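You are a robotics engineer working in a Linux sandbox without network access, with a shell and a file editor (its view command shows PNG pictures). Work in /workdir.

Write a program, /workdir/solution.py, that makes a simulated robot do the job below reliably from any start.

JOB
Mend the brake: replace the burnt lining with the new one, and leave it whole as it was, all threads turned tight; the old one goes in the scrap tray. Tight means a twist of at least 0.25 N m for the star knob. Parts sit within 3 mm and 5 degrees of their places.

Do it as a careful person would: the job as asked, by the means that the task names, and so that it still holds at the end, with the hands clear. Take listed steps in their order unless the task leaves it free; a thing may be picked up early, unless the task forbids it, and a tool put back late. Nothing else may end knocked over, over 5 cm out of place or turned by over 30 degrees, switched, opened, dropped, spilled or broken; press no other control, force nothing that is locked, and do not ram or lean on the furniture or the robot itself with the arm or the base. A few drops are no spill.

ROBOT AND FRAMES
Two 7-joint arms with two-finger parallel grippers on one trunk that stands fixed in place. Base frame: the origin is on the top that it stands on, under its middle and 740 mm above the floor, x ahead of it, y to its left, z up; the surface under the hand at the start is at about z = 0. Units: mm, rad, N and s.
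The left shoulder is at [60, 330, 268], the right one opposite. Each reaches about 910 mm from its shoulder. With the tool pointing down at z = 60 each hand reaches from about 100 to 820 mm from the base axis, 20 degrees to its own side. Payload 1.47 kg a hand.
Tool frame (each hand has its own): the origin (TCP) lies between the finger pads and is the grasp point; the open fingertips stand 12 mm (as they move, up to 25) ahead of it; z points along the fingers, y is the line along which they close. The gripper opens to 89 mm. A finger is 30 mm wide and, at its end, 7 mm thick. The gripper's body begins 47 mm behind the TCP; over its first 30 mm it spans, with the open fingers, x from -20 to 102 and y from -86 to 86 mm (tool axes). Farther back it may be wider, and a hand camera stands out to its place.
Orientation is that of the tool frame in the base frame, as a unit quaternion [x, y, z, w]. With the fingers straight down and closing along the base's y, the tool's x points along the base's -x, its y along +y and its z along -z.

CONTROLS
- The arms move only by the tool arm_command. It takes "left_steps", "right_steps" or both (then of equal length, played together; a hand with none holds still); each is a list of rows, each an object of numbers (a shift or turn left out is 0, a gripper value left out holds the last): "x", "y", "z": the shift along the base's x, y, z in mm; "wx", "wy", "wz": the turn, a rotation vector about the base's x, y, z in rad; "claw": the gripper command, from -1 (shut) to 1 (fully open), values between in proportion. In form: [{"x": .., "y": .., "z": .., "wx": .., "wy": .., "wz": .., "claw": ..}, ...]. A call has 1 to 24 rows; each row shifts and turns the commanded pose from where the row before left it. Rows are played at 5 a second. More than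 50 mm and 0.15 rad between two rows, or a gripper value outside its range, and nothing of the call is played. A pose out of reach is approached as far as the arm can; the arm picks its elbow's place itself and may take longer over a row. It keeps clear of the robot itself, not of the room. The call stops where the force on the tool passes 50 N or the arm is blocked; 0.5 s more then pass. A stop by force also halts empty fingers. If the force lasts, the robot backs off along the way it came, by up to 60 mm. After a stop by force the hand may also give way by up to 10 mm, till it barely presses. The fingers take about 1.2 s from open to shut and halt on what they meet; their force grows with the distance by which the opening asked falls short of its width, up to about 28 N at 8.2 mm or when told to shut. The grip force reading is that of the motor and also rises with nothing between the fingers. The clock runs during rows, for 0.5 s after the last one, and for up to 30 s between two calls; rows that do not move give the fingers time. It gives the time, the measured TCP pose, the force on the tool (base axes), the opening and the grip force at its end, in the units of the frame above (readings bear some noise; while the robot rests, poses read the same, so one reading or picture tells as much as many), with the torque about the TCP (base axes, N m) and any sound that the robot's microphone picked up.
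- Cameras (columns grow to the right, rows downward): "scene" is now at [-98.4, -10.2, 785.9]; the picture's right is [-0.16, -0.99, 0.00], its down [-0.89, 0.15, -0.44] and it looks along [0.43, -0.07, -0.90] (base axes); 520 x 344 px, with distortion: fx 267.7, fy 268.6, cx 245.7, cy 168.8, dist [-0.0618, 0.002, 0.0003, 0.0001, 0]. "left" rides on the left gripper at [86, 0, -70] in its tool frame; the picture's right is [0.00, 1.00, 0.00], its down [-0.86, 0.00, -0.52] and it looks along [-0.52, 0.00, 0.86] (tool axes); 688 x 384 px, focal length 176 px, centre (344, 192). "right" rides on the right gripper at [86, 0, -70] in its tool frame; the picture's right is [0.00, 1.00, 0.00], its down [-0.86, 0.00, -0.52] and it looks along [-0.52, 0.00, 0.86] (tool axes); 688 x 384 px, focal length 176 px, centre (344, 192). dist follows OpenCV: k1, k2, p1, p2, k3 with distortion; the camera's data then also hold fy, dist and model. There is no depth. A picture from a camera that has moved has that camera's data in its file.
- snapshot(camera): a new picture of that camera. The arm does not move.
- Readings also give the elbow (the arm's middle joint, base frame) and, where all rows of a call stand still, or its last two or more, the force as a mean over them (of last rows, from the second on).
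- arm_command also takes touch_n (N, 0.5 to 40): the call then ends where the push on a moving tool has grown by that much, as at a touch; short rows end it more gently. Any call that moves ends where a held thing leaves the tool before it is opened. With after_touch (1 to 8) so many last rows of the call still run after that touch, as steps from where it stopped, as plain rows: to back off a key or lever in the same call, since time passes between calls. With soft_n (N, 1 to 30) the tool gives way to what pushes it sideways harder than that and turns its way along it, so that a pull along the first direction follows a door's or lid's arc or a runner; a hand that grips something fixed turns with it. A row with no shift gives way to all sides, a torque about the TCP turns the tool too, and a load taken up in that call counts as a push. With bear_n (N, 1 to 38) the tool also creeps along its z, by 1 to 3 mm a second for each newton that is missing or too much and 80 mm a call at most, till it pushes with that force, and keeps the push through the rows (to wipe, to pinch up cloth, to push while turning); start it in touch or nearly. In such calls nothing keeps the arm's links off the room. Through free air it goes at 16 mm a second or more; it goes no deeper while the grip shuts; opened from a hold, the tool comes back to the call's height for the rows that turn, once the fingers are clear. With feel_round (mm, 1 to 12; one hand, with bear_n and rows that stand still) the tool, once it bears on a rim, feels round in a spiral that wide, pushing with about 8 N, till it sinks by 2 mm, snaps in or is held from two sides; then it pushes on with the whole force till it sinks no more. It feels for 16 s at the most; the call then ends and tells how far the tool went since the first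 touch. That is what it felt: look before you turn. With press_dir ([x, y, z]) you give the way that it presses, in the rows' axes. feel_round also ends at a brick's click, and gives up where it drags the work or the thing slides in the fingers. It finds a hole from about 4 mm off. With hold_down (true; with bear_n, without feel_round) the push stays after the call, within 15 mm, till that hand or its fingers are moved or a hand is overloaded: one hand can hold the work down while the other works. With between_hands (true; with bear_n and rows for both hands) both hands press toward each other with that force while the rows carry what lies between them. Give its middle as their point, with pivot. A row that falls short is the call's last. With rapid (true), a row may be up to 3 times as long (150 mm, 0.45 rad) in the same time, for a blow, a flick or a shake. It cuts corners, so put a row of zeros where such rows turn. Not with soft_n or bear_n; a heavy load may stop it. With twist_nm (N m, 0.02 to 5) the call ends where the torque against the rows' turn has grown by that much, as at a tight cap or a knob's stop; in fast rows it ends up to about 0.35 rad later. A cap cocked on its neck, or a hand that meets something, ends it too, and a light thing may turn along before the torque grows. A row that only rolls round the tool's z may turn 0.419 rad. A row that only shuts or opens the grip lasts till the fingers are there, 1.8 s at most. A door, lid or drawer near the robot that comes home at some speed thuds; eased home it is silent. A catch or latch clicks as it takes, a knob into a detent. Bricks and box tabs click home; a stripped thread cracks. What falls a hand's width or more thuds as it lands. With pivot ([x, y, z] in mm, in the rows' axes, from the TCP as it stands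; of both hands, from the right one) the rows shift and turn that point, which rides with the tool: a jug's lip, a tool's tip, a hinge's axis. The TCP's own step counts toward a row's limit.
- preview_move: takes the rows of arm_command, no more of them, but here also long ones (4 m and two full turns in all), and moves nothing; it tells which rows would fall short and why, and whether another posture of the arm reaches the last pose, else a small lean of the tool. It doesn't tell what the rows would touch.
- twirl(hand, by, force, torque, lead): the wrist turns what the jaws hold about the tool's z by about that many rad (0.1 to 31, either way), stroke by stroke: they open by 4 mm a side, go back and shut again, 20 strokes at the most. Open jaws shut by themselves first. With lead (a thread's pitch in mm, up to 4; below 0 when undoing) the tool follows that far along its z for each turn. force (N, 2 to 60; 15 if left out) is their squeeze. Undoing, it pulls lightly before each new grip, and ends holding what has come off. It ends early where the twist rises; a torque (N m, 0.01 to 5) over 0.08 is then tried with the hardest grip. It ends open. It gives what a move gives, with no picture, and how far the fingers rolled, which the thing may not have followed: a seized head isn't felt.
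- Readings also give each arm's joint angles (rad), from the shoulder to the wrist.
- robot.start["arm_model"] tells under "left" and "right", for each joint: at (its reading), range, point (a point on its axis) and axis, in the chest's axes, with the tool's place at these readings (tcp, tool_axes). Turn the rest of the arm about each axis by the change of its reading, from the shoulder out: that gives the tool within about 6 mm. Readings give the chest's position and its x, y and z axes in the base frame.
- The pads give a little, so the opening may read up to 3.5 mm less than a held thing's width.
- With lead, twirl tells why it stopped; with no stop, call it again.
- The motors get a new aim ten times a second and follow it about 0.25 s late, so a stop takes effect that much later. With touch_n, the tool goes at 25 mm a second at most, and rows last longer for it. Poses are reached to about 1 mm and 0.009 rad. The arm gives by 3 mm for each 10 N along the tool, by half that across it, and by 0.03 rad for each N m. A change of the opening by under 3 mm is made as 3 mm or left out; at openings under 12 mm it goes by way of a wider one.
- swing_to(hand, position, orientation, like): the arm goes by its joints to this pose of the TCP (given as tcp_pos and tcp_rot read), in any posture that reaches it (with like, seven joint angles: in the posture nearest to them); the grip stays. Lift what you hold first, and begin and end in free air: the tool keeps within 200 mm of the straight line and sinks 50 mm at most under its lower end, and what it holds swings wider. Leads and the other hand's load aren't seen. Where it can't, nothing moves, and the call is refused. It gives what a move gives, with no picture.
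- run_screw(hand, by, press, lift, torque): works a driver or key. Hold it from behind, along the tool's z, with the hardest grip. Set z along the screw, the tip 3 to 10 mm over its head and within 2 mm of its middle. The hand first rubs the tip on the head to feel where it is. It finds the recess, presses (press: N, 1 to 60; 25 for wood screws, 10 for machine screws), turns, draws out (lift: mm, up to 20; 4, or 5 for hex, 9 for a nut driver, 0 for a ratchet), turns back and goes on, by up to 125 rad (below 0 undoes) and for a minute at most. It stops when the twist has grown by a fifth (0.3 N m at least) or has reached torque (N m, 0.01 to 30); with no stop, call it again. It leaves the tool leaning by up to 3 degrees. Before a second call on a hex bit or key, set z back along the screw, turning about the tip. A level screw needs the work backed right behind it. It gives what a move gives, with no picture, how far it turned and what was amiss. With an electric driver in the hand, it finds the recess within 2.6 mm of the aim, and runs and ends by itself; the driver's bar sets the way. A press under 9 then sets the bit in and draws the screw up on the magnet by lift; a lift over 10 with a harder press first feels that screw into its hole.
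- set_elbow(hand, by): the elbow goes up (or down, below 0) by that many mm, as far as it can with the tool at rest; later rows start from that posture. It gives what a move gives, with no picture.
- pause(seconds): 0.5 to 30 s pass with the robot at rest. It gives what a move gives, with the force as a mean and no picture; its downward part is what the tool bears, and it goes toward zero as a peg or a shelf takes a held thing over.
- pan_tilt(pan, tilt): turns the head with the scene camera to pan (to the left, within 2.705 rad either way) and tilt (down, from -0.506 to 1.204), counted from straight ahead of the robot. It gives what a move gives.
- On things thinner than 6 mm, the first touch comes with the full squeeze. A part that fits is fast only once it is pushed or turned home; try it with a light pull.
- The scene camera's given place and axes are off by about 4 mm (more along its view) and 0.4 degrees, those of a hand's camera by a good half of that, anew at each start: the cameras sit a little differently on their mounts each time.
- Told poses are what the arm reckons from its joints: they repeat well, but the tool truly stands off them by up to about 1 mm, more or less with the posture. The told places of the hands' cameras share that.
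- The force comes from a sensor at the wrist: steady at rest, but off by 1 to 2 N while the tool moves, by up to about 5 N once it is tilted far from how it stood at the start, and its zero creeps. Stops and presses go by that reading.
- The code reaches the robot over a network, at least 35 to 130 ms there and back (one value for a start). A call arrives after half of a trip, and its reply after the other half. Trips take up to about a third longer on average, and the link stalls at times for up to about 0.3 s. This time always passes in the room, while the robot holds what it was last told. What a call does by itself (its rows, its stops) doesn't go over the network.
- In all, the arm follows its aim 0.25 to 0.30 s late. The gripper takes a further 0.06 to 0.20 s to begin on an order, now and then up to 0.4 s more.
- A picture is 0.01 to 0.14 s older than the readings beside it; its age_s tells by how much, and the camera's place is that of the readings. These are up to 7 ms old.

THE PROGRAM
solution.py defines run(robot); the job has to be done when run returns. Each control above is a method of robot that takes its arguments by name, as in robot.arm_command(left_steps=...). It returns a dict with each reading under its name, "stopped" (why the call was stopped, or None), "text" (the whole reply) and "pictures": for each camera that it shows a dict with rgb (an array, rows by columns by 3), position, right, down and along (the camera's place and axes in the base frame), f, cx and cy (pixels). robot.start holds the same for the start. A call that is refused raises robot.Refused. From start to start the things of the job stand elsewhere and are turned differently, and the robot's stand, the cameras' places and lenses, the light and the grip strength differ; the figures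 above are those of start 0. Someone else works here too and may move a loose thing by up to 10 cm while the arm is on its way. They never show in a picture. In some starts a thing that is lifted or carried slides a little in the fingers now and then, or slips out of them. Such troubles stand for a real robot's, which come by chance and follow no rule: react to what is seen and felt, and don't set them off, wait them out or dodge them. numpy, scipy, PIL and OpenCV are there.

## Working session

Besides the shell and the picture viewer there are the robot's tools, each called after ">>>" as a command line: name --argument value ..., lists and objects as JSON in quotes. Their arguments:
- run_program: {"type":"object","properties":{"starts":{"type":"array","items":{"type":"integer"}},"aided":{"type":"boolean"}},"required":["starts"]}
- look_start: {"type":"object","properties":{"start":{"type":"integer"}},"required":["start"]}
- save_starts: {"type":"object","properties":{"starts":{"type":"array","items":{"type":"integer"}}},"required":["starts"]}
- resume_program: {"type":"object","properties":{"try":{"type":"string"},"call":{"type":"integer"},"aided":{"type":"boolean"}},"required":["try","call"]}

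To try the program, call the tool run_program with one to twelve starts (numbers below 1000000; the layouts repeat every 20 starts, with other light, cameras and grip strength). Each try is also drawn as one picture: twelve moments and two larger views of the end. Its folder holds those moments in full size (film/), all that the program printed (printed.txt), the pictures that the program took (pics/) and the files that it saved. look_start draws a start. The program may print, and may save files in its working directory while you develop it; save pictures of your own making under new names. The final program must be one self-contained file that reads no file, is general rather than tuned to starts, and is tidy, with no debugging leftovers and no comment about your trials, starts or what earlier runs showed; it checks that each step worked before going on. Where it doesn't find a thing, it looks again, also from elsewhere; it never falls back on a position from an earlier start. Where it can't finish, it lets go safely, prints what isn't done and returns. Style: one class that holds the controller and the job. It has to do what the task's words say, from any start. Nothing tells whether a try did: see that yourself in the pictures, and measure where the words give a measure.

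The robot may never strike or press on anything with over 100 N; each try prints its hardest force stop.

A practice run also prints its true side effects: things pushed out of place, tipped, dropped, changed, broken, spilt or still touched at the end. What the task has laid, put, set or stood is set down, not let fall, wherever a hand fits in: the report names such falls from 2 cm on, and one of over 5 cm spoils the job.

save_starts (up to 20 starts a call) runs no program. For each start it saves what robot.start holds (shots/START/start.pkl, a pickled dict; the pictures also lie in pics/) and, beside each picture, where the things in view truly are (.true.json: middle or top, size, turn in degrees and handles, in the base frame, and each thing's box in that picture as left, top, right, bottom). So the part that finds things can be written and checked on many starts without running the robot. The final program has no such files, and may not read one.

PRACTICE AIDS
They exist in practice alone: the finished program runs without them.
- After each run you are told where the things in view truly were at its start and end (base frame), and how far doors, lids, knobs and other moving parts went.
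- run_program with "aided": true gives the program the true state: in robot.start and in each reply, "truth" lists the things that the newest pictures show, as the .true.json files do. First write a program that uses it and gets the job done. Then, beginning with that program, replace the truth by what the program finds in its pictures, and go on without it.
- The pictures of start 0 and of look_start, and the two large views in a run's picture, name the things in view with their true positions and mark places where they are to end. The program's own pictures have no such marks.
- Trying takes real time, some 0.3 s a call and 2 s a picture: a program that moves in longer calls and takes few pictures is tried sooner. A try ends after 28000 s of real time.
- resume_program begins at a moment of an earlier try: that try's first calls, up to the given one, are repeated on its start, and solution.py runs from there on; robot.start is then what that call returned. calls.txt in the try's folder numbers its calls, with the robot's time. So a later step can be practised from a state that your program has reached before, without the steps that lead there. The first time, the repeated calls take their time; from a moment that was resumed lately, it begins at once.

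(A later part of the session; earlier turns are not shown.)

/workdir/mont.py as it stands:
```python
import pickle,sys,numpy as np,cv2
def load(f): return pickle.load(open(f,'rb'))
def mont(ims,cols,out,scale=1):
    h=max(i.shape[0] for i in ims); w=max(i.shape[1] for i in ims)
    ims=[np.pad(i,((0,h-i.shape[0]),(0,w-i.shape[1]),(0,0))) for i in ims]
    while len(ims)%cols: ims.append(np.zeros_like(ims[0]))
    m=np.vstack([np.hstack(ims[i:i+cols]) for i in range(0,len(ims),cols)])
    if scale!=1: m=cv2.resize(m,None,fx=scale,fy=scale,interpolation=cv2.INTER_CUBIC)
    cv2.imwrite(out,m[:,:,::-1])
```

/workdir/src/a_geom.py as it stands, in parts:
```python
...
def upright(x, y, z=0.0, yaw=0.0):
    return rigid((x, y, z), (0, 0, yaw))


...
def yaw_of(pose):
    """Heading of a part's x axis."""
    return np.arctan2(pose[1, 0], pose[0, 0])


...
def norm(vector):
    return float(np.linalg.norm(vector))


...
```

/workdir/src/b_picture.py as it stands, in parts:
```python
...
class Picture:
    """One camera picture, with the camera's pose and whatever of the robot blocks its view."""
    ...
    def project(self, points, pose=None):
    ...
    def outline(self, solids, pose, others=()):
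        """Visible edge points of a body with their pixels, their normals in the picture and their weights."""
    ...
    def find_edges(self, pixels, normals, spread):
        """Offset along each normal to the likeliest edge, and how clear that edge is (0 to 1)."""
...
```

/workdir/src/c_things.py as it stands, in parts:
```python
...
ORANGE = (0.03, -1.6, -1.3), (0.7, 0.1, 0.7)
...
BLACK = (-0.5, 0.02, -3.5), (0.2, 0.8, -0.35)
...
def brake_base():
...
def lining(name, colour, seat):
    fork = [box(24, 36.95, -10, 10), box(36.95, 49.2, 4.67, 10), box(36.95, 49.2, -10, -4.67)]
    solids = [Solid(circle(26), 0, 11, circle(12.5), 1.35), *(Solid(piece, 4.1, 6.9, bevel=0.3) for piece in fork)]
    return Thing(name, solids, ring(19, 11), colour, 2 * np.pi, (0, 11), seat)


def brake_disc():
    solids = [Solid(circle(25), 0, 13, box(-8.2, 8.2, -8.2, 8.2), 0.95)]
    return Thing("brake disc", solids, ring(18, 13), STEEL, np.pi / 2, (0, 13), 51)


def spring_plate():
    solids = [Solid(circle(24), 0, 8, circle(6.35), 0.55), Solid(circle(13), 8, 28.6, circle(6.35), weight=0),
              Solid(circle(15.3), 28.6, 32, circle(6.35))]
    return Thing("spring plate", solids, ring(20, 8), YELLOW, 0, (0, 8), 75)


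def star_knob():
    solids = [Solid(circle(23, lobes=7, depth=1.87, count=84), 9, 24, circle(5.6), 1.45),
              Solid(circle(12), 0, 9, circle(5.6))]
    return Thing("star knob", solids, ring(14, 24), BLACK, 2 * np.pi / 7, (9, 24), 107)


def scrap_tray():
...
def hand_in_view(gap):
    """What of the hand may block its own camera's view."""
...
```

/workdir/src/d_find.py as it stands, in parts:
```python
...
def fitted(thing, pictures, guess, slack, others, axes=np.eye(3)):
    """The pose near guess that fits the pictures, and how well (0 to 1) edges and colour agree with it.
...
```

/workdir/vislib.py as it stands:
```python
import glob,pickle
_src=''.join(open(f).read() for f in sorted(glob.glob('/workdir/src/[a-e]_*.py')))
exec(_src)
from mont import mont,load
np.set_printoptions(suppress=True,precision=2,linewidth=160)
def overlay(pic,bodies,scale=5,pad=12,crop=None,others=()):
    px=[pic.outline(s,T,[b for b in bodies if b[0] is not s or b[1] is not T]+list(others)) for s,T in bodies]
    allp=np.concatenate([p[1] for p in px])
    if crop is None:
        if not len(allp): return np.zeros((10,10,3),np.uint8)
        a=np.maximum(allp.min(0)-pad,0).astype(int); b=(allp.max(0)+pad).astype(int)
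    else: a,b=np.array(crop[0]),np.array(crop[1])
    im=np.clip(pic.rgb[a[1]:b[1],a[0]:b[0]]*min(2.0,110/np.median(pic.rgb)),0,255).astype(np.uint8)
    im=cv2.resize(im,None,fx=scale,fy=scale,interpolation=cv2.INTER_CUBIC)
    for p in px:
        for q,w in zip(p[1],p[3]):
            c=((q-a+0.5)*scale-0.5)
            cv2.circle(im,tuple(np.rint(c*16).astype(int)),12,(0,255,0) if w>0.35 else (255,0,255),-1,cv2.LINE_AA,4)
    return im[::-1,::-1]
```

View /workdir/runs/014_start1/film.png

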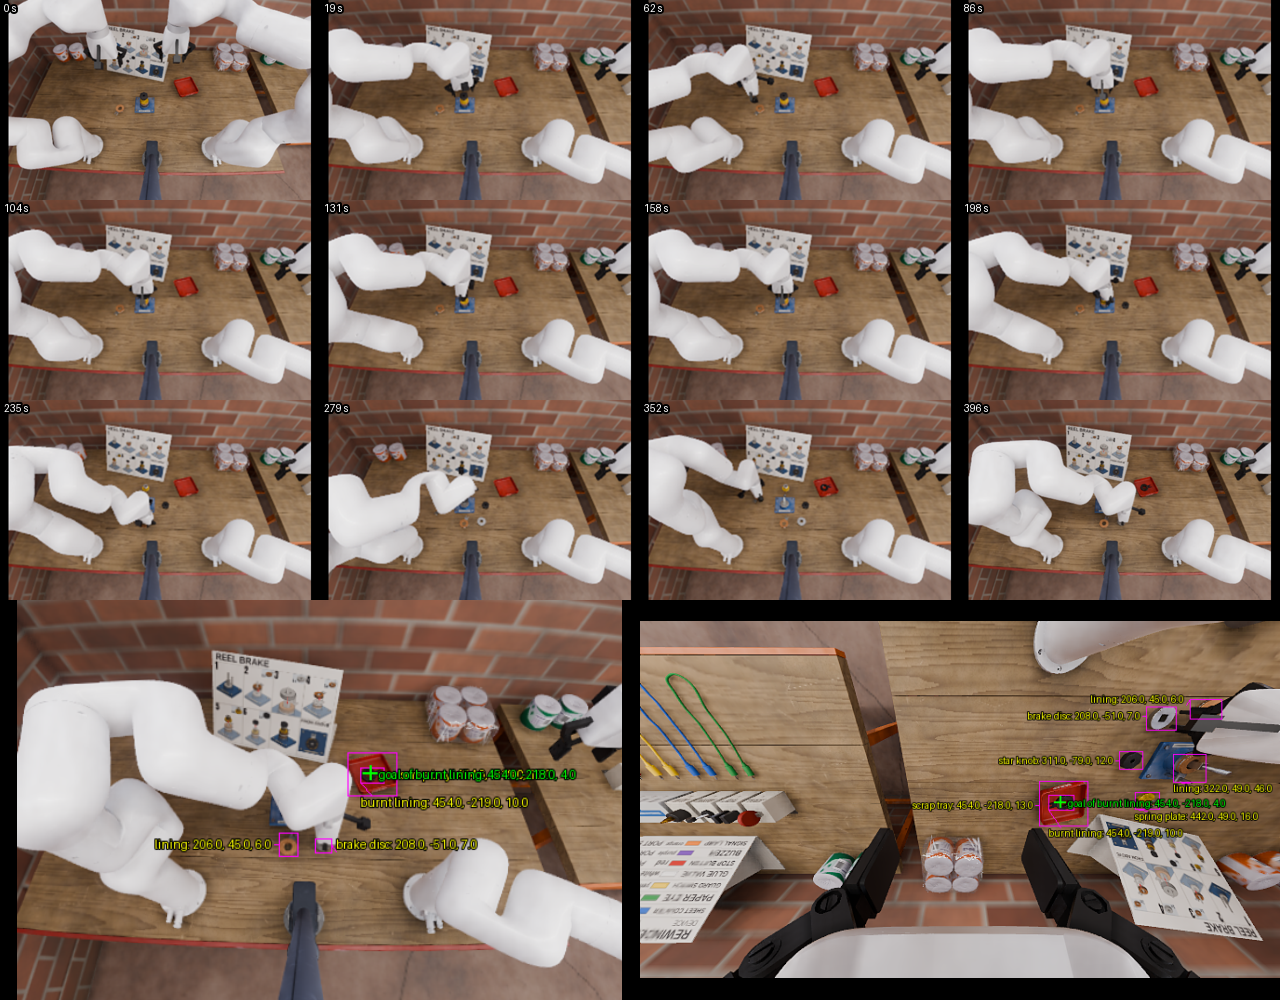

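```bash
cd /workdir; cat >> vislib.py <<'EOF'
import os,re
_TRUE={"upper lining": "lining", "new lining": "lining"}
def true_pose(truth, thing, near):
    c = [t for t in truth or [] if t['name'] == _TRUE.get(thing.name, thing.name) and 'centre' in t]
    if not c: return None
    t = min(c, key=lambda t: norm(np.array(t['centre']) - near))
    a = np.radians(t['yaw'] + 90)
    xy = np.array(t['centre'][:2]) - 11.5 * thing.forked * np.array([np.cos(a), np.sin(a)])
    return upright(*xy, np.mean(t['foot_top_z']) - t['size'][2] / 2, a), t['tilt']
def all_things():
    return {t.name:t for t in [brake_base(),scrap_tray(),star_knob(),spring_plate(),brake_disc(),lining("upper lining", ORANGE, 64), lining("burnt lining", BLACK, 40),lining("new lining", ORANGE, 40)]}
TH=all_things()
def pic(run,i):
    d=load(f'/workdir/runs/{run}/p{i:03d}.pkl')
    p=Picture(d['pic'],d['mount'],[(hand_in_view(d['gap']),d['tool'])]); p.d=d; p.index=i
    return p
def others_of(p,name): return [(TH[n].solids,T) for n,T in p.d['poses'].items() if n!=name and T is not None]
def crop(p,point,half=60,scale=4,gain=None):
    c=p.project(np.asarray(point,float)).astype(int); a=np.maximum(c-half,0)
    im=np.clip(p.rgb[a[1]:a[1]+2*half,a[0]:a[0]+2*half]*(gain or min(2.0,110/np.median(p.rgb))),0,255).astype(np.uint8)
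    return cv2.resize(im,None,fx=scale,fy=scale,interpolation=cv2.INTER_CUBIC)[::-1,::-1],(a,a+2*half)
EOF
cat > tmp/v1.py <<'EOF'
import sys; sys.path.insert(0,'/workdir')
from vislib import *
ims=[];ov=[]
for i,n in [(17,'star knob'),(22,'brake disc'),(44,'brake disc'),(39,'new lining')]:
    p=pic('014_start1',i); T=true_pose(p.d['truth'],TH[n],p.d['poses'][n][:3,3])[0]
    h=55 if i in(17,39) else 36
    im,c=crop(p,T[:3,3]+[0,0,8],h,200/h); ims.append(im)
    ov.append(overlay(p,[(TH[n].solids,T)],200/h,crop=c,others=others_of(p,n)))
mont(ims+ov,4,'tmp/m1.png')
EOF
python3 tmp/v1.py; ls -la --time-style=full-iso runs/014_start1/p001.pkl runs/014_start1/p044.pkl
```

```text
-rw-r--r-- 1 agent agent 794713 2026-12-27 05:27:46.037817191 +0000 runs/014_start1/p001.pkl
-rw-r--r-- 1 agent agent 795858 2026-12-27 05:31:25.867059255 +0000 runs/014_start1/p044.pkl
```

View /workdir/tmp/m1.png

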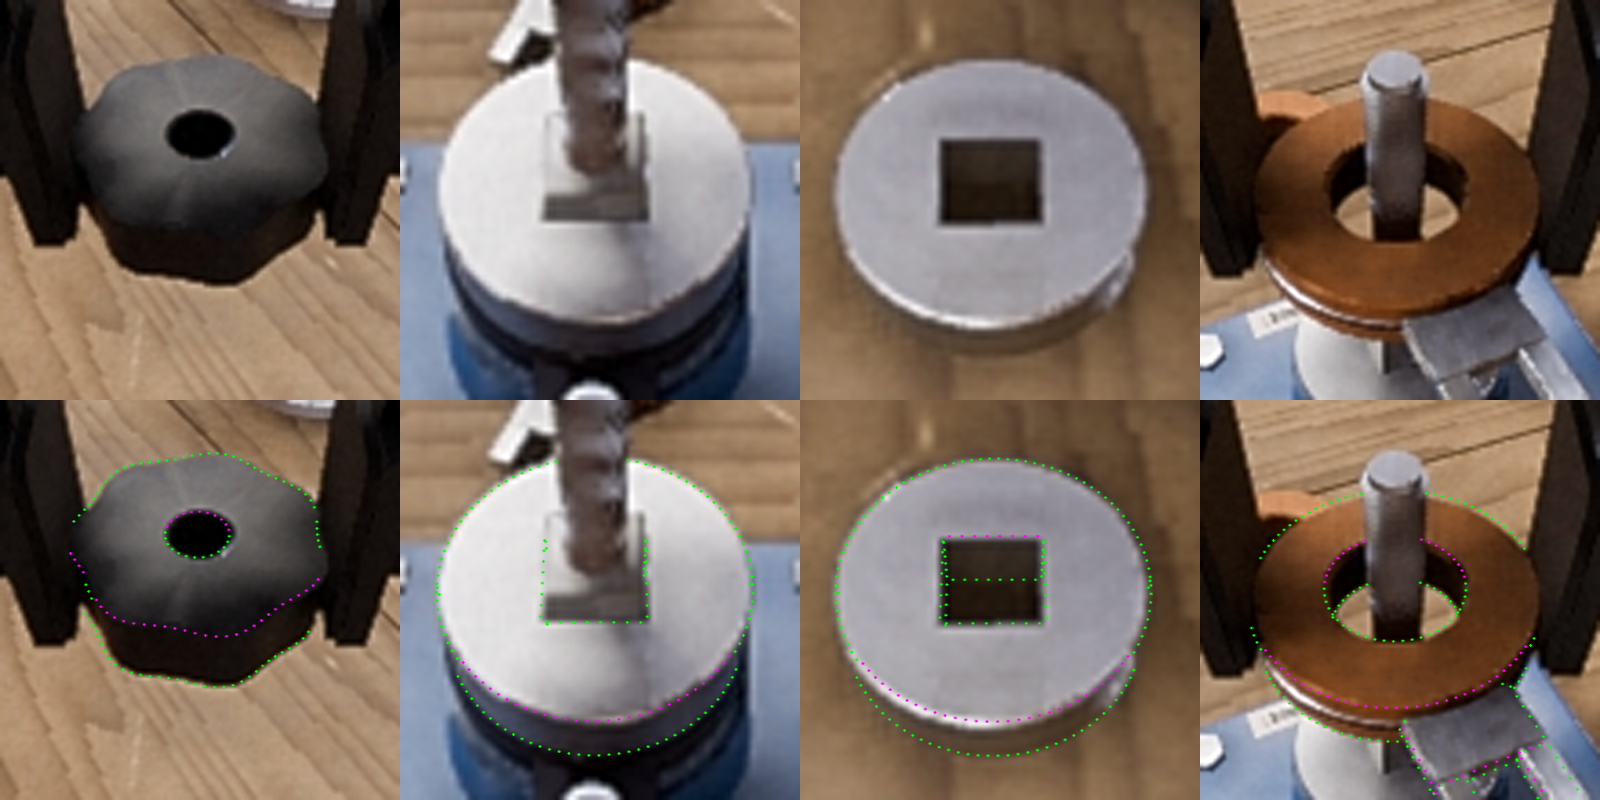

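```bash
cd /workdir; cat > tmp/v2.py <<'EOF'
import sys; sys.path.insert(0,'/workdir')
from vislib import *
ims=[];ov=[]
for i,z,h in [(43,85,60),(43,45,45),(37,90,60),(24,60,70)]:
    p=pic('014_start1',i); B=p.d['poses']['brake']
    im,c=crop(p,B[:3,3]+[0,0,z],h,380/h/1); ims.append(im)
    bod=[(TH[n].solids,T) for n,T in p.d['poses'].items() if T is not None]
    ov.append(overlay(p,bod,380/h,crop=c))
mont(ims[:2]+ov[:2],2,'tmp/m1.png')
EOF
python3 tmp/v2.py
```

```text
(no output)
```

View /workdir/tmp/m1.png

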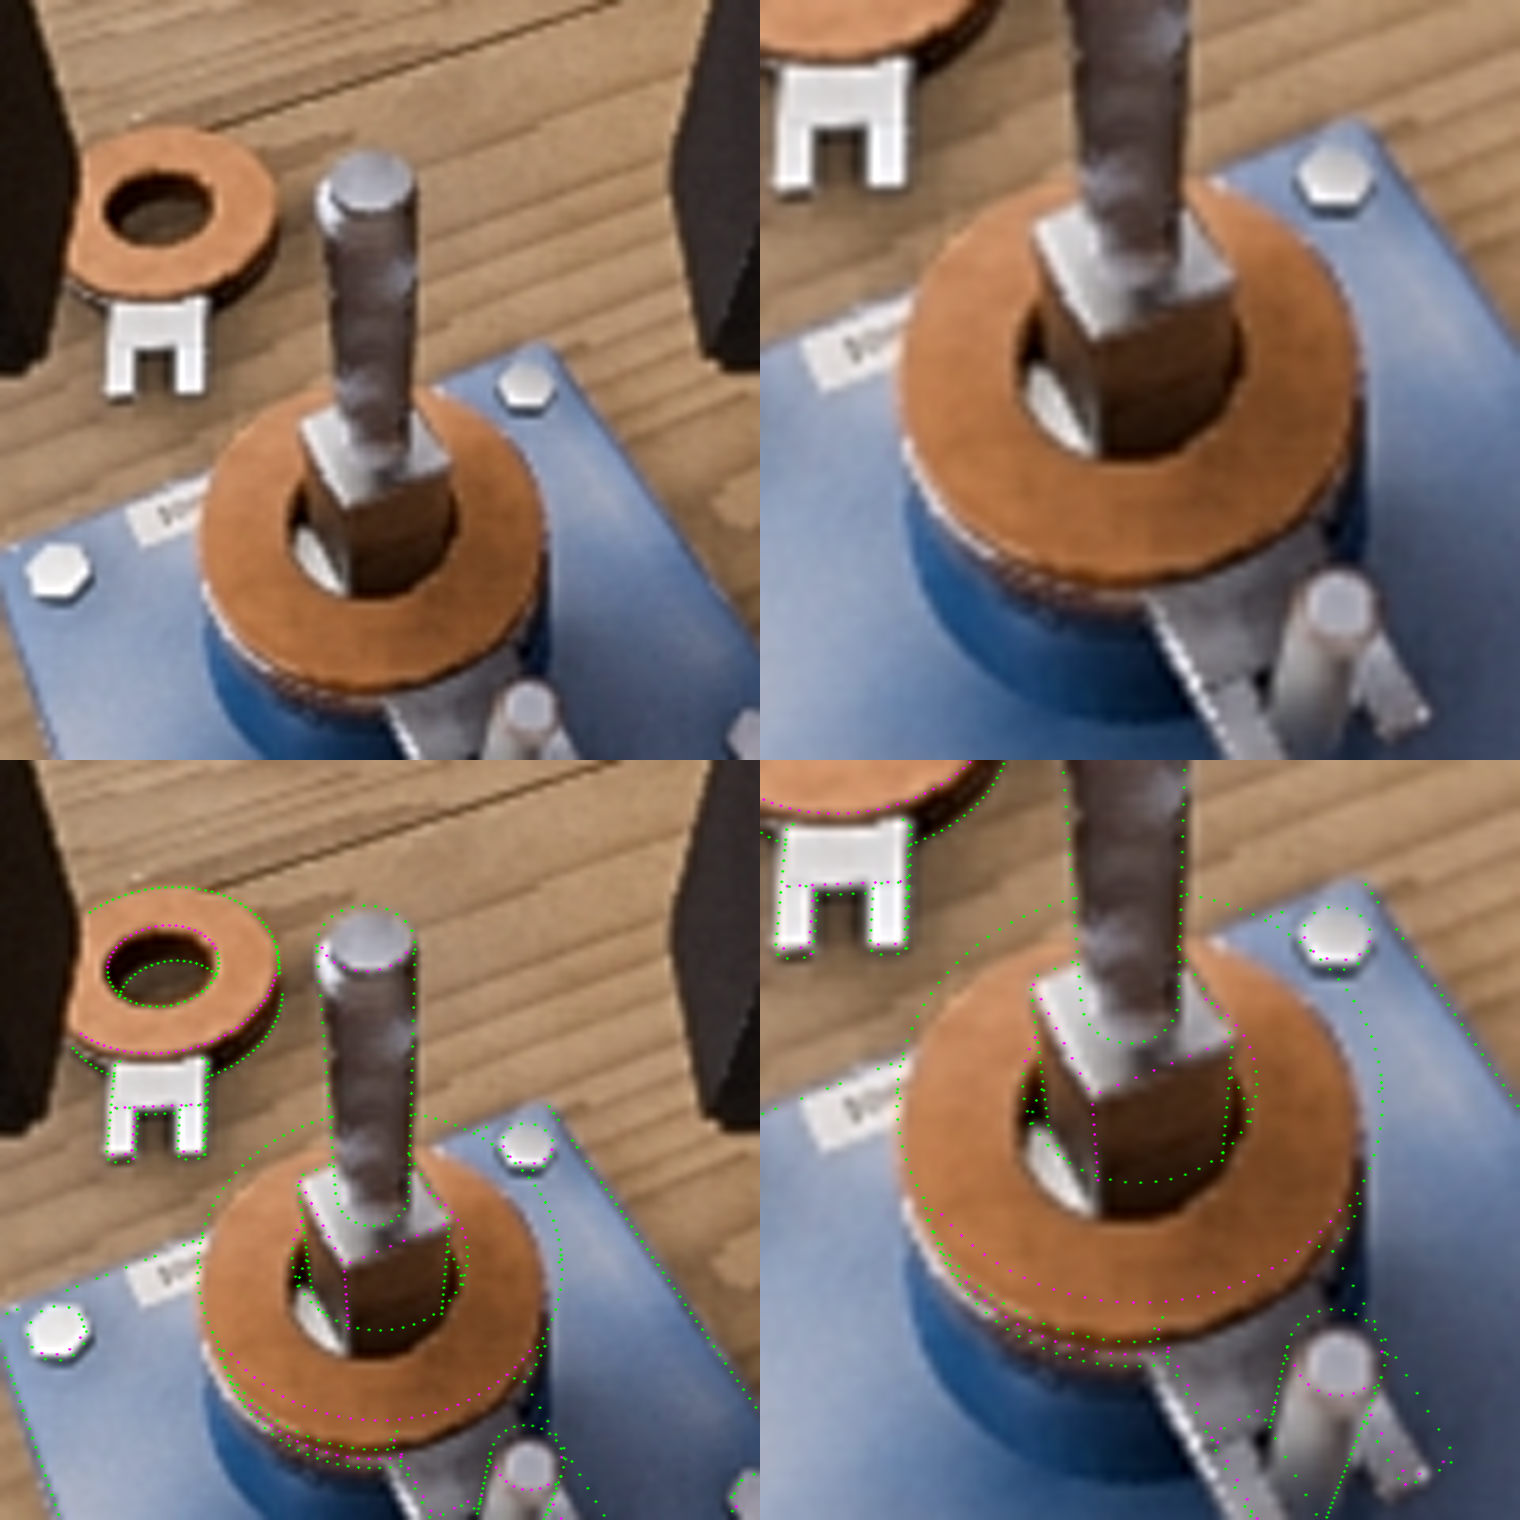

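```bash
cd /workdir; cat > tmp/v3.py <<'EOF'
import sys; sys.path.insert(0,'/workdir')
from vislib import *
for i in (44,22,23):
    n='brake disc'; th=TH[n]
    p=pic('014_start1',i); T=true_pose(p.d['truth'],th,p.d['poses'][n][:3,3])[0]
    oth=others_of(p,n)
    for d in (-7,-3,0,3,7):
        P,q=fitted(th,[p],T@upright(0,0,0,np.radians(d)),(3,3,1,.005,.005,.1),oth)
        print(i,d,np.degrees(yaw_of(P)-yaw_of(T)).round(2),P[:3,3]-T[:3,3],round(q,2))
    if i==44:
        P,q=fitted(th,[p],T,(3,3,1,.005,.005,.001),oth)
        pts,px,nr,w=p.outline(th.solids,P,oth); off,cl=p.find_edges(px,nr,0.8)
        for a in np.flatnonzero(np.hypot(pts[:,0],pts[:,1])<13): print(pts[a],nr[a],w[a].round(2),off[a].round(2),cl[a].round(2))
EOF
python3 tmp/v3.py
```

```text
44 -7 -1.17 [-0.55 -0.25 -0.16] 0.81
44 -3 0.54 [-0.49 -0.22 -0.18] 0.83
44 0 1.42 [-0.46 -0.17 -0.22] 0.83
44 3 2.13 [-0.44 -0.15 -0.23] 0.84
44 7 3.19 [-0.42 -0.15 -0.23] 0.82
[-7.17  8.23 12.97] [-0. -1.] 0.3 0.2 0.95
[-5.12  8.23 12.97] [-0. -1.] 0.3 0.21 0.96
[-3.07  8.23 12.97] [-0. -1.] 0.3 0.18 0.96
[-1.03  8.23 12.97] [-0. -1.] 0.3 0.17 0.95
[ 1.03  8.23 12.97] [-0. -1.] 0.3 0.15 0.95
[ 3.07  8.23 12.97] [-0. -1.] 0.3 0.16 0.95
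[ 5.12  8.23 12.97] [-0. -1.] 0.3 0.16 0.95
[ 7.17  8.23 12.97] [-0. -1.] 0.3 0.19 0.93
[ 8.2   7.17 12.9 ] [ 1.   -0.02] 1.0 0.22 0.9
[ 8.2   5.12 12.9 ] [ 1.   -0.02] 1.0 0.19 0.94
[ 8.2   3.07 12.9 ] [ 1.   -0.02] 1.0 0.12 0.95
[ 8.2   1.03 12.9 ] [ 1.   -0.02] 1.0 0.18 0.95
[ 8.2  -1.03 12.9 ] [ 1.   -0.02] 1.0 0.29 0.96
[ 8.2  -3.07 12.9 ] [ 1.   -0.02] 1.0 0.03 0.96
[ 8.2  -5.12 12.9 ] [ 1.   -0.02] 1.0 -0.04 0.97
[ 8.2  -7.17 12.9 ] [ 1.   -0.02] 1.0 -0.13 0.94
[ 7.17 -8.21 12.95] [-0.  1.] 1.0 0.41 0.95
[ 5.12 -8.21 12.95] [-0.  1.] 1.0 0.43 0.96
[ 3.07 -8.21 12.95] [-0.  1.] 1.0 0.43 0.96
[ 1.03 -8.21 12.95] [-0.  1.] 1.0 0.3 0.96
[-1.03 -8.21 12.95] [-0.  1.] 1.0 -0.09 0.97
[-3.07 -8.21 12.95] [-0.  1.] 1.0 -0.08 0.97
[-5.12 -8.21 12.95] [-0.  1.] 1.0 -0.07 0.97
[-7.17 -8.21 12.95] [-0.  1.] 1.0 -0.13 0.95
[-8.2  -7.17 12.89] [-1.   -0.04] 1.0 0.37 0.95
[-8.2  -5.12 12.89] [-1.   -0.04] 1.0 0.36 0.97
[-8.2  -3.07 12.89] [-1.   -0.04] 1.0 0.34 0.97
[-8.2  -1.03 12.89] [-1.   -0.04] 1.0 0.27 0.97
[-8.2   1.03 12.89] [-1.   -0.04] 1.0 0.16 0.97
[-8.2   3.07 12.89] [-1.   -0.04] 1.0 0.05 0.97
[-8.2   5.12 12.89] [-1.   -0.04] 1.0 -0.03 0.97
[-8.2   7.17 12.89] [-1.   -0.04] 1.0 -0.08 0.95
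[-7.17  8.22  0.05] [0. 1.] 1.0 0.51 0.08
[-5.12  8.22  0.05] [0. 1.] 1.0 -0.03 0.09
[-3.07  8.22  0.05] [0. 1.] 1.0 -0.17 0.21
[-1.03  8.22  0.05] [0. 1.] 1.0 -0.25 0.28
[1.03 8.22 0.05] [0. 1.] 1.0 -0.17 0.24
[3.07 8.22 0.05] [0. 1.] 1.0 0.21 0.17
[5.12 8.22 0.05] [0. 1.] 1.0 0.63 0.11
[7.17 8.22 0.05] [0. 1.] 1.0 -0.14 0.12
[-8.2  -1.03  0.09] [1.   0.04] 1.0 0.76 0.76
[-8.2   1.03  0.09] [1.   0.04] 1.0 0.69 0.97
[-8.2   3.07  0.09] [1.   0.04] 1.0 0.72 0.97
[-8.2   5.12  0.09] [1.   0.04] 1.0 0.73 0.97
[-8.2   7.17  0.09] [1.   0.04] 1.0 0.8 0.97
[-8.2   8.31  1.  ] [-1.   0.1] 0.86 -0.81 0.97
[-8.2   8.31  3.  ] [-1.   0.1] 0.87 -0.72 0.97
[-8.2   8.31  5.  ] [-1.   0.1] 0.89 -0.64 0.97
[-8.2   8.31  7.  ] [-1.   0.1] 0.91 -0.49 0.97
[-8.2   8.31  9.  ] [-1.   0.1] 0.93 -0.39 0.97
[-8.2   8.31 11.  ] [-1.   0.1] 0.95 -0.29 0.95
[8.2  8.31 1.  ] [-1.   -0.06] 0.85 0.32 0.95
[8.2  8.31 3.  ] [-1.   -0.06] 0.87 0.36 0.95
[8.2  8.31 5.  ] [-1.   -0.06] 0.89 0.32 0.95
[8.2  8.31 7.  ] [-1.   -0.06] 0.91 0.13 0.94
[8.2  8.31 9.  ] [-1.   -0.06] 0.93 -0.0 0.94
[ 8.2   8.31 11.  ] [-1.   -0.06] 0.95 -0.07 0.91
22 -7 -2.77 [-0.05  0.11  0.03] 0.89
22 -3 -0.58 [-0.01  0.19  0.08] 0.87
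22 0 0.39 [-0.04  0.2   0.04] 0.88
22 3 1.17 [-0.04  0.2   0.05] 0.89
22 7 5.67 [-0.05  0.05  0.05] 0.92
23 -7 -0.59 [-0.35  0.2   0.2 ] 0.9
23 -3 -0.08 [-0.33  0.22  0.22] 0.91
23 0 0.19 [-0.33  0.24  0.23] 0.9
23 3 0.4 [-0.33  0.24  0.23] 0.9
23 7 0.73 [-0.32  0.25  0.24] 0.88
```

```bash
cd /workdir; cat build.sh; wc -l src/*.py dev.py vislib.py; cat src/a_geom.py src/b_picture.py
```

```text
#!/bin/bash
cd /workdir; cat src/[a-z]_*.py > solution.py
for f in "$@"; do cat $f >> solution.py; done
python3 -c "import ast;ast.parse(open('solution.py').read())" && wc -l solution.py
  217 src/a_geom.py
  151 src/b_picture.py
  113 src/c_things.py
   98 src/d_find.py
  476 src/f_job.py
   67 dev.py
   40 vislib.py
 1162 total
from functools import cached_property

import cv2
import numpy as np
from scipy import ndimage
from scipy.spatial.transform import Rotation

UP = np.array([0.0, 0.0, 1.0])


# ---------------------------------------------------------------- poses (4 x 4, mm and rad)

def rigid(shift=(0, 0, 0), turn=(0, 0, 0)):
    pose = np.eye(4)
    pose[:3, :3] = cv2.Rodrigues(np.array(turn, float))[0]
    pose[:3, 3] = shift
    return pose


def upright(x, y, z=0.0, yaw=0.0):
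    return rigid((x, y, z), (0, 0, yaw))


def pointing_down(x, y, z, yaw=0.0, pitch=0.0):
    """Tool pose with the fingers down. At yaw 0 the hand camera is on the robot's side; pitch raises it."""
    return upright(x, y, z, yaw) @ rigid(turn=(0, np.pi + pitch, 0))


def moved(pose, shift=(0, 0, 0), turn=(0, 0, 0)):
    """The pose shifted, and turned about its own origin, in base axes."""
    result = rigid(turn=turn) @ pose
    result[:3, 3] = pose[:3, 3] + shift
    return result


def raised(pose, by):
    return moved(pose, by * UP)


def inverse(pose):
    return np.linalg.inv(pose)


def apply(pose, points):
    return np.asarray(points, float) @ pose[:3, :3].T + pose[:3, 3]


def turn_of(pose):
    return Rotation.from_matrix(pose[:3, :3]).as_rotvec()


def difference(target, pose):
    """Shift and turn, in base axes, that take pose to target."""
    return target[:3, 3] - pose[:3, 3], turn_of(target @ inverse(pose))


def wrap(angle, period=2 * np.pi):
    return (angle + period / 2) % period - period / 2


def yaw_of(pose):
    """Heading of a part's x axis."""
    return np.arctan2(pose[1, 0], pose[0, 0])


def yaw_and_lean(tool):
    """A tool's orientation as a yaw from pointing down, followed by a lean about a level axis."""
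    lean = unit(np.cross(-UP, tool[:3, 2])) * np.arccos(np.clip(-tool[2, 2], -1, 1))
    level = rigid(turn=-lean) @ tool
    return np.arctan2(-level[0, 1], level[1, 1]), lean


def tilt_of(pose):
    return np.arccos(np.clip(pose[2, 2], -1, 1))


def unit(vectors):
    return vectors / np.maximum(np.linalg.norm(vectors, axis=-1, keepdims=True), 1e-9)


def norm(vector):
    return float(np.linalg.norm(vector))


def grid(*axes):
    """All combinations of the values given for each coordinate, one to a row."""
    return np.stack(np.meshgrid(*axes, indexing="ij"), -1).reshape(-1, len(axes)).astype(float)


def span(reach, step):
    count = int(round(reach / step))
    return step * np.arange(-count, count + 1)


# ---------------------------------------------------------------- shapes

def circle(radius, x=0.0, y=0.0, lobes=0, depth=0.0, count=None):
    angle = np.linspace(0, 2 * np.pi, count or int(np.clip(4 * radius, 24, 100)), endpoint=False)
    reach = radius - depth * (1 - np.cos(lobes * angle)) / 2
    return np.c_[x + reach * np.cos(angle), y + reach * np.sin(angle)]


def box(x0, x1, y0, y1):
    return np.array([[x0, y0], [x1, y0], [x1, y1], [x0, y1]], float)


class Solid:
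    """A prism along z with rounded edges; outline and hole are star-shaped polygons."""

    def __init__(self, outline, z0, z1, hole=None, bevel=0.4, weight=1.0):
        self.z0, self.z1, self.weight = z0, z1, weight
        self.outline, self.hole = outline, hole
        self.middle = outline.mean(0)
        self.radius = np.linalg.norm(outline - self.middle, axis=1).max()
        self.outer = self._polar(outline)
        self.inner = None if hole is None else self._polar(hole)
        rims = self._rims(outline, bevel)
        if hole is not None:
            rims += self._rims(hole[::-1], 0.1)
        self.edges = np.concatenate(rims)

    def _polar(self, polygon):
        share = np.linspace(0, 1, 1 + 160 // len(polygon), endpoint=False)[None, :, None]
        points = polygon[:, None] * (1 - share) + np.roll(polygon, -1, 0)[:, None] * share
        points = points.reshape(-1, 2) - self.middle
        return np.interp(np.linspace(-np.pi, np.pi, 361), np.arctan2(points[:, 1], points[:, 0]),
                         np.linalg.norm(points, axis=1), period=2 * np.pi)

    def _rims(self, polygon, bevel):
        """Edge samples as rows: centre of the rounding, the two faces' normals, bevel, weight."""
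        sides = np.roll(polygon, -1, 0) - polygon
        lengths = np.linalg.norm(sides, axis=1)
        normals = np.c_[sides[:, 1], -sides[:, 0], np.zeros(len(sides))] / lengths[:, None]
        counts = np.maximum(1, (lengths / 1.9).astype(int))
        side = np.repeat(np.arange(len(sides)), counts)
        share = np.concatenate([(np.arange(n) + 0.5) / n for n in counts])
        points = polygon[side] + sides[side] * share[:, None]

        def rows(places, first, second):
            first, second = np.broadcast_arrays(first, second, places)[:2]
            return np.c_[places - bevel * (first + second), first, second,
                         np.tile([bevel, self.weight], (len(places), 1))]

        rims = [rows(np.c_[points, np.full(len(points), z)], normals[side], face)
                for z, face in ((self.z1, UP), (self.z0, -UP))]
        if len(polygon) == 4:
            heights = np.arange(self.z0 + 1, self.z1 - 0.9, 2.0)
            rims += [rows(np.c_[np.tile(corner, (len(heights), 1)), heights], normals[i - 1], normals[i])
                     for i, corner in enumerate(polygon)]
        return rims

    def flanks(self, eye):
        """Edge samples along the two outlines of a round solid, as seen from eye."""
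        heights = np.arange(self.z0 + 1.5, self.z1 - 1.4, 2.0)
        sight = eye[:2] - self.middle
        if len(self.outline) == 4 or np.ptp(self.outer) > 0.3 or not len(heights) or norm(sight) < 1.2 * self.radius:
            return np.zeros((0, 11))
        front = np.r_[unit(sight), 0]
        centres = np.c_[np.tile(self.middle, (len(heights), 1)), heights]
        return np.concatenate([
            np.c_[centres, np.tile(np.r_[unit(across + 3 * front), unit(across - 3 * front), self.radius, self.weight],
                                   (len(heights), 1))]
            for across in (np.cross(UP, front), np.cross(front, UP))])

    def holds(self, points, skin=0.0):
        """Whether points lie within the outline, and not in the hole, by more than skin."""
        flat = points[..., :2] - self.middle
        sector = np.rint(np.degrees(np.arctan2(flat[..., 1], flat[..., 0])) + 180).astype(int)
        reach = np.hypot(flat[..., 0], flat[..., 1])
        inside = reach < self.outer[sector] - skin
        return inside if self.inner is None else inside & (reach > self.inner[sector] + skin)

    def hides(self, points, eye, skin=0.5):
        """Whether the solid lies between each point and the eye."""
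        rays = eye - points
        rise = np.where(np.abs(rays[:, 2]) < 1e-6, 1e-6, rays[:, 2])
        slab = np.sort([(self.z0 + skin - points[:, 2]) / rise, (self.z1 - skin - points[:, 2]) / rise], axis=0)
        flat, run = points[:, :2] - self.middle, np.maximum((rays[:, :2] ** 2).sum(1), 1e-9)
        nearest = -(flat * rays[:, :2]).sum(1) / run
        half = np.sqrt(np.maximum(nearest ** 2 - ((flat ** 2).sum(1) - self.radius ** 2) / run, 0))
        first = np.maximum(np.maximum(slab[0], nearest - half), 0)
        last = np.minimum(np.minimum(slab[1], nearest + half), 1)
        hidden = last > first
        if hidden.any():
            along = np.linspace(first[hidden], last[hidden], 14)[..., None]
            hidden[hidden] = self.holds(points[hidden] + along * rays[hidden], skin).any(0)
        return hidden


def hidden_by(bodies, points, eye):
    """Which points are hidden from eye by bodies, given as (solids, pose)."""
    hidden = np.zeros(len(points), bool)
    for solids, pose in bodies:
        back = inverse(pose)
        own_points, own_eye = apply(back, points), apply(back, eye)
        for solid in solids:
            hidden |= solid.hides(own_points, own_eye)
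    return hidden


def visible_edges(solids, pose, eye, others=()):
    """Points, tangents and weights of the edges that eye sees, in the body's own frame."""
    own_eye = apply(inverse(pose), eye)
    shown = [solid for solid in solids if solid.weight]
    rows = np.concatenate([solid.edges for solid in shown] + [solid.flanks(own_eye) for solid in shown])
    centre, first, second, bevel, weight = rows[:, :3], rows[:, 3:6], rows[:, 6:9], rows[:, 9:10], rows[:, 10]
    sight = unit(own_eye - centre)
    facing = np.stack([(first * sight).sum(1), (second * sight).sum(1)])
    outline = facing.min(0) < 0.15
    tangent, between = unit(np.cross(first, second)), unit(first + second)
    grazing = unit(np.cross(tangent, sight))
    grazing *= np.sign((grazing * between).sum(1))[:, None]
    points = centre + bevel * np.where(outline[:, None], grazing, between)
    keep = facing.max(0) > 0.05
    points, tangent, weight = points[keep], tangent[keep], np.where(outline, weight, 0.3 * weight)[keep]
    seen = ~hidden_by([(solids, pose), *others], apply(pose, points), eye)
    return points[seen], tangent[seen], weight[seen]


# ---------------------------------------------------------------- pictures

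class Picture:
    """One camera picture, with the camera's pose and whatever of the robot blocks its view."""

    def __init__(self, data, mount=np.eye(4), blockers=()):
        self.rgb = np.asarray(data["rgb"], np.float32)
        self.told = np.eye(4)
        axes = np.c_[data["right"], data["down"], data["along"]]
        self.told[:3, :3], self.told[:3, 3] = Rotation.from_matrix(axes).as_matrix(), data["position"]
        self.pose = self.told @ mount
        self.focal = np.array([data["f"], data.get("fy", data["f"])])
        self.centre = np.array([data["cx"], data["cy"]]) - 0.5
        self.dist = np.array(data.get("dist", np.zeros(5)), float)
        self.blockers = list(blockers)
        self.smooth = cv2.GaussianBlur(self.rgb, (0, 0), 0.6)
        self.contrast = np.median(self.rgb) / 14

    @property
    def eye(self):
        return self.pose[:3, 3]

    def project(self, points, pose=None):
        pose = self.pose if pose is None else pose
        own = (np.asarray(points, float) - pose[:3, 3]) @ pose[:3, :3]
        flat = own[..., :2] / np.maximum(own[..., 2:], 1e-3)
        if self.dist.any():
            k1, k2, p1, p2, k3 = self.dist
            x, y = flat[..., 0], flat[..., 1]
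            square = np.minimum(x * x + y * y, 3.0)
            radial = 1 + square * (k1 + square * (k2 + square * k3))
            flat = np.stack([x * radial + 2 * p1 * x * y + p2 * (square + 2 * x * x),
                             y * radial + p1 * (square + 2 * y * y) + 2 * p2 * x * y], -1)
        return flat * self.focal + self.centre

    def within(self, pixels, margin=2):
        return ((pixels > margin) & (pixels < np.array(self.rgb.shape[1::-1]) - 1 - margin)).all(-1)

    def colours(self, pixels):
        pixels = np.clip(pixels, -10, 2000).astype(np.float32)
        return cv2.remap(self.smooth, pixels[..., 0], pixels[..., 1], cv2.INTER_LINEAR,
                         borderMode=cv2.BORDER_REPLICATE)

    def sees(self, points, others=()):
        ahead = (points - self.eye) @ self.pose[:3, 2] > 10
        return ahead & self.within(self.project(points)) & ~hidden_by([*self.blockers, *others], points, self.eye)

    @cached_property
    def tints(self):
        """Each pixel's red, blue (both against green) and brightness, as logarithms against the table's."""
        table = grid(np.arange(140, 460, 12), np.arange(-300, 330, 12), [0])
        logs = np.log(self.smooth + 4)
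        logs = logs - np.median(self.sample(logs, self.project(table[self.sees(table)])), axis=0)
        return np.dstack([logs[..., 0] - logs[..., 1], logs[..., 2] - logs[..., 1], logs.mean(2)])

    @staticmethod
    def sample(image, pixels):
        place = np.rint(np.clip(pixels, 0, np.array(image.shape[1::-1]) - 1)).astype(int)
        return image[place[..., 1], place[..., 0]]

    def coloured(self, colour, points):
        pixels = self.project(points)
        tints = self.sample(self.tints, pixels)
        return ((tints > colour[0]) & (tints < colour[1])).all(-1) & self.within(pixels)

    @cached_property
    def edge_maps(self):
        """How clearly (0 to 1) an edge passes near each pixel, for eight directions of its normal."""
        across, down = (cv2.Sobel(self.smooth, cv2.CV_32F, *order) / (8 * self.contrast) for order in ((1, 0), (0, 1)))
        slopes = [np.linalg.norm(across * np.cos(angle) + down * np.sin(angle), axis=2)
                  for angle in np.arange(8, dtype=np.float32) * np.float32(np.pi / 8)]
        clear = [np.maximum(slopes[i] - 1.3 * slopes[(i + 4) % 8], 0) for i in range(8)]
        return np.dstack([cv2.GaussianBlur(each / (each + 1.0), (0, 0), 0.7) for each in clear])

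    def edge_scores(self, points, tangents, shifts):
        """How clearly each edge point shows, with all of them moved by each of the shifts."""
        places = points + shifts[:, None]
        pixels = self.project(places)
        run = self.project(places + tangents) - pixels
        direction = np.rint(np.arctan2(run[..., 0], -run[..., 1]) * 8 / np.pi).astype(int) % 8
        place = np.rint(np.clip(pixels, 0, np.array(self.rgb.shape[1::-1]) - 1)).astype(int)
        return self.edge_maps[place[..., 1], place[..., 0], direction]

    def outline(self, solids, pose, others=()):
        """Visible edge points of a body with their pixels, their normals in the picture and their weights."""
        points, tangents, weights = visible_edges(solids, pose, self.eye, [*self.blockers, *others])
        pixels = self.project(apply(pose, points))
        run = self.project(apply(pose, points + tangents)) - pixels
        keep = self.within(pixels, 4)
        weights = weights * np.minimum(1, 1.5 * np.linalg.norm(run, axis=1))
        return points[keep], pixels[keep], unit(run[:, ::-1] * [1, -1])[keep], weights[keep]

    def edge_profiles(self, pixels, normals, reach):
        """Edge strength along each normal, in quarter pixels from -reach to reach."""
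        offsets = np.arange(-reach - 0.5, reach + 0.51, 0.25)
        line = pixels[:, None] + offsets[None, :, None] * normals[:, None]
        side = (normals[:, ::-1] * [1, -1])[:, None]
        colours = sum(self.colours(line + k * side) for k in (-0.8, 0, 0.8)) / 3
        return offsets[2:-2], np.linalg.norm(colours[:, 4:] - colours[:, :-4], axis=2) / self.contrast

    def find_edges(self, pixels, normals, spread):
        """Offset along each normal to the likeliest edge, and how clear that edge is (0 to 1)."""
        offsets, strength = self.edge_profiles(pixels, normals, np.ceil(2 * spread + 0.5))
        strength = ndimage.gaussian_filter1d(strength, 1.0, axis=1)
        before, middle, after = strength[:, :-2], strength[:, 1:-1], strength[:, 2:]
        merit = np.sqrt(middle) * np.exp(-0.5 * (offsets[1:-1] / spread) ** 2) * ((middle >= before) & (middle > after))
        pick = np.arange(len(pixels)), merit.argmax(1)
        bend = np.minimum(before[pick] - 2 * middle[pick] + after[pick], -1e-6)
        fine = np.clip(0.5 * (before[pick] - after[pick]) / bend, -0.5, 0.5)
        clear = np.where(merit[pick] > 0, middle[pick] ** 2 / (middle[pick] ** 2 + 2.5 ** 2), 0)
        return offsets[1:-1][pick[1]] + 0.25 * fine, clear


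def fit_edges(sights, layout, slack, spreads=(3, 2, 1.5, 1, 0.8, 0.8)):
    """Least-squares fit of edge models to pictures.

    sights: (picture, solids, others) for each body in each picture. layout(values) gives each
    sight's camera pose and body pose; slack is how far each value is expected to lie from zero.
    Returns the values and the share of the edges that were found in their place.
    """
    slack = np.asarray(slack, float)
    values, share = np.zeros(len(slack)), 0.0
    for spread in spreads:
        matches = []
        for (picture, solids, others), (camera, pose) in zip(sights, layout(values)):
            picture.pose = camera
            points, pixels, normals, weights = picture.outline(solids, pose, others)
            offsets, clear = picture.find_edges(pixels, normals, spread) if len(points) else (weights, weights)
            matches.append((picture, points, pixels + offsets[:, None] * normals, normals, weights, clear))
        weights, clear = (np.concatenate([match[i] for match in matches]) for i in (4, 5))
        if len(weights) < 20:
            return values, 0.0

        def misses(trial):
            return np.concatenate([((picture.project(apply(pose, points), camera) - found) * normals).sum(1)
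                                   for (picture, points, found, normals, _, _), (camera, pose)
                                   in zip(matches, layout(trial))])

        miss = misses(values)
        slopes = np.stack([(misses(values + 1e-3 * step) - miss) / 1e-3 for step in np.diag(slack)], 1)
        change = np.zeros(len(slack))
        for _ in range(6):
            rest = miss + slopes @ change
            trust = weights * clear / (1 + (rest / (0.45 * spread)) ** 2) ** 2
            change = -np.linalg.solve(slopes.T @ (trust[:, None] * slopes) + np.eye(len(slack)),
                                      slopes.T @ (trust * miss) + values / slack)
        values = values + change * slack
        share = (weights * (clear > 0.2) * (np.abs(miss + slopes @ change) < 0.7)).sum() / weights.sum()
    return values, share
```

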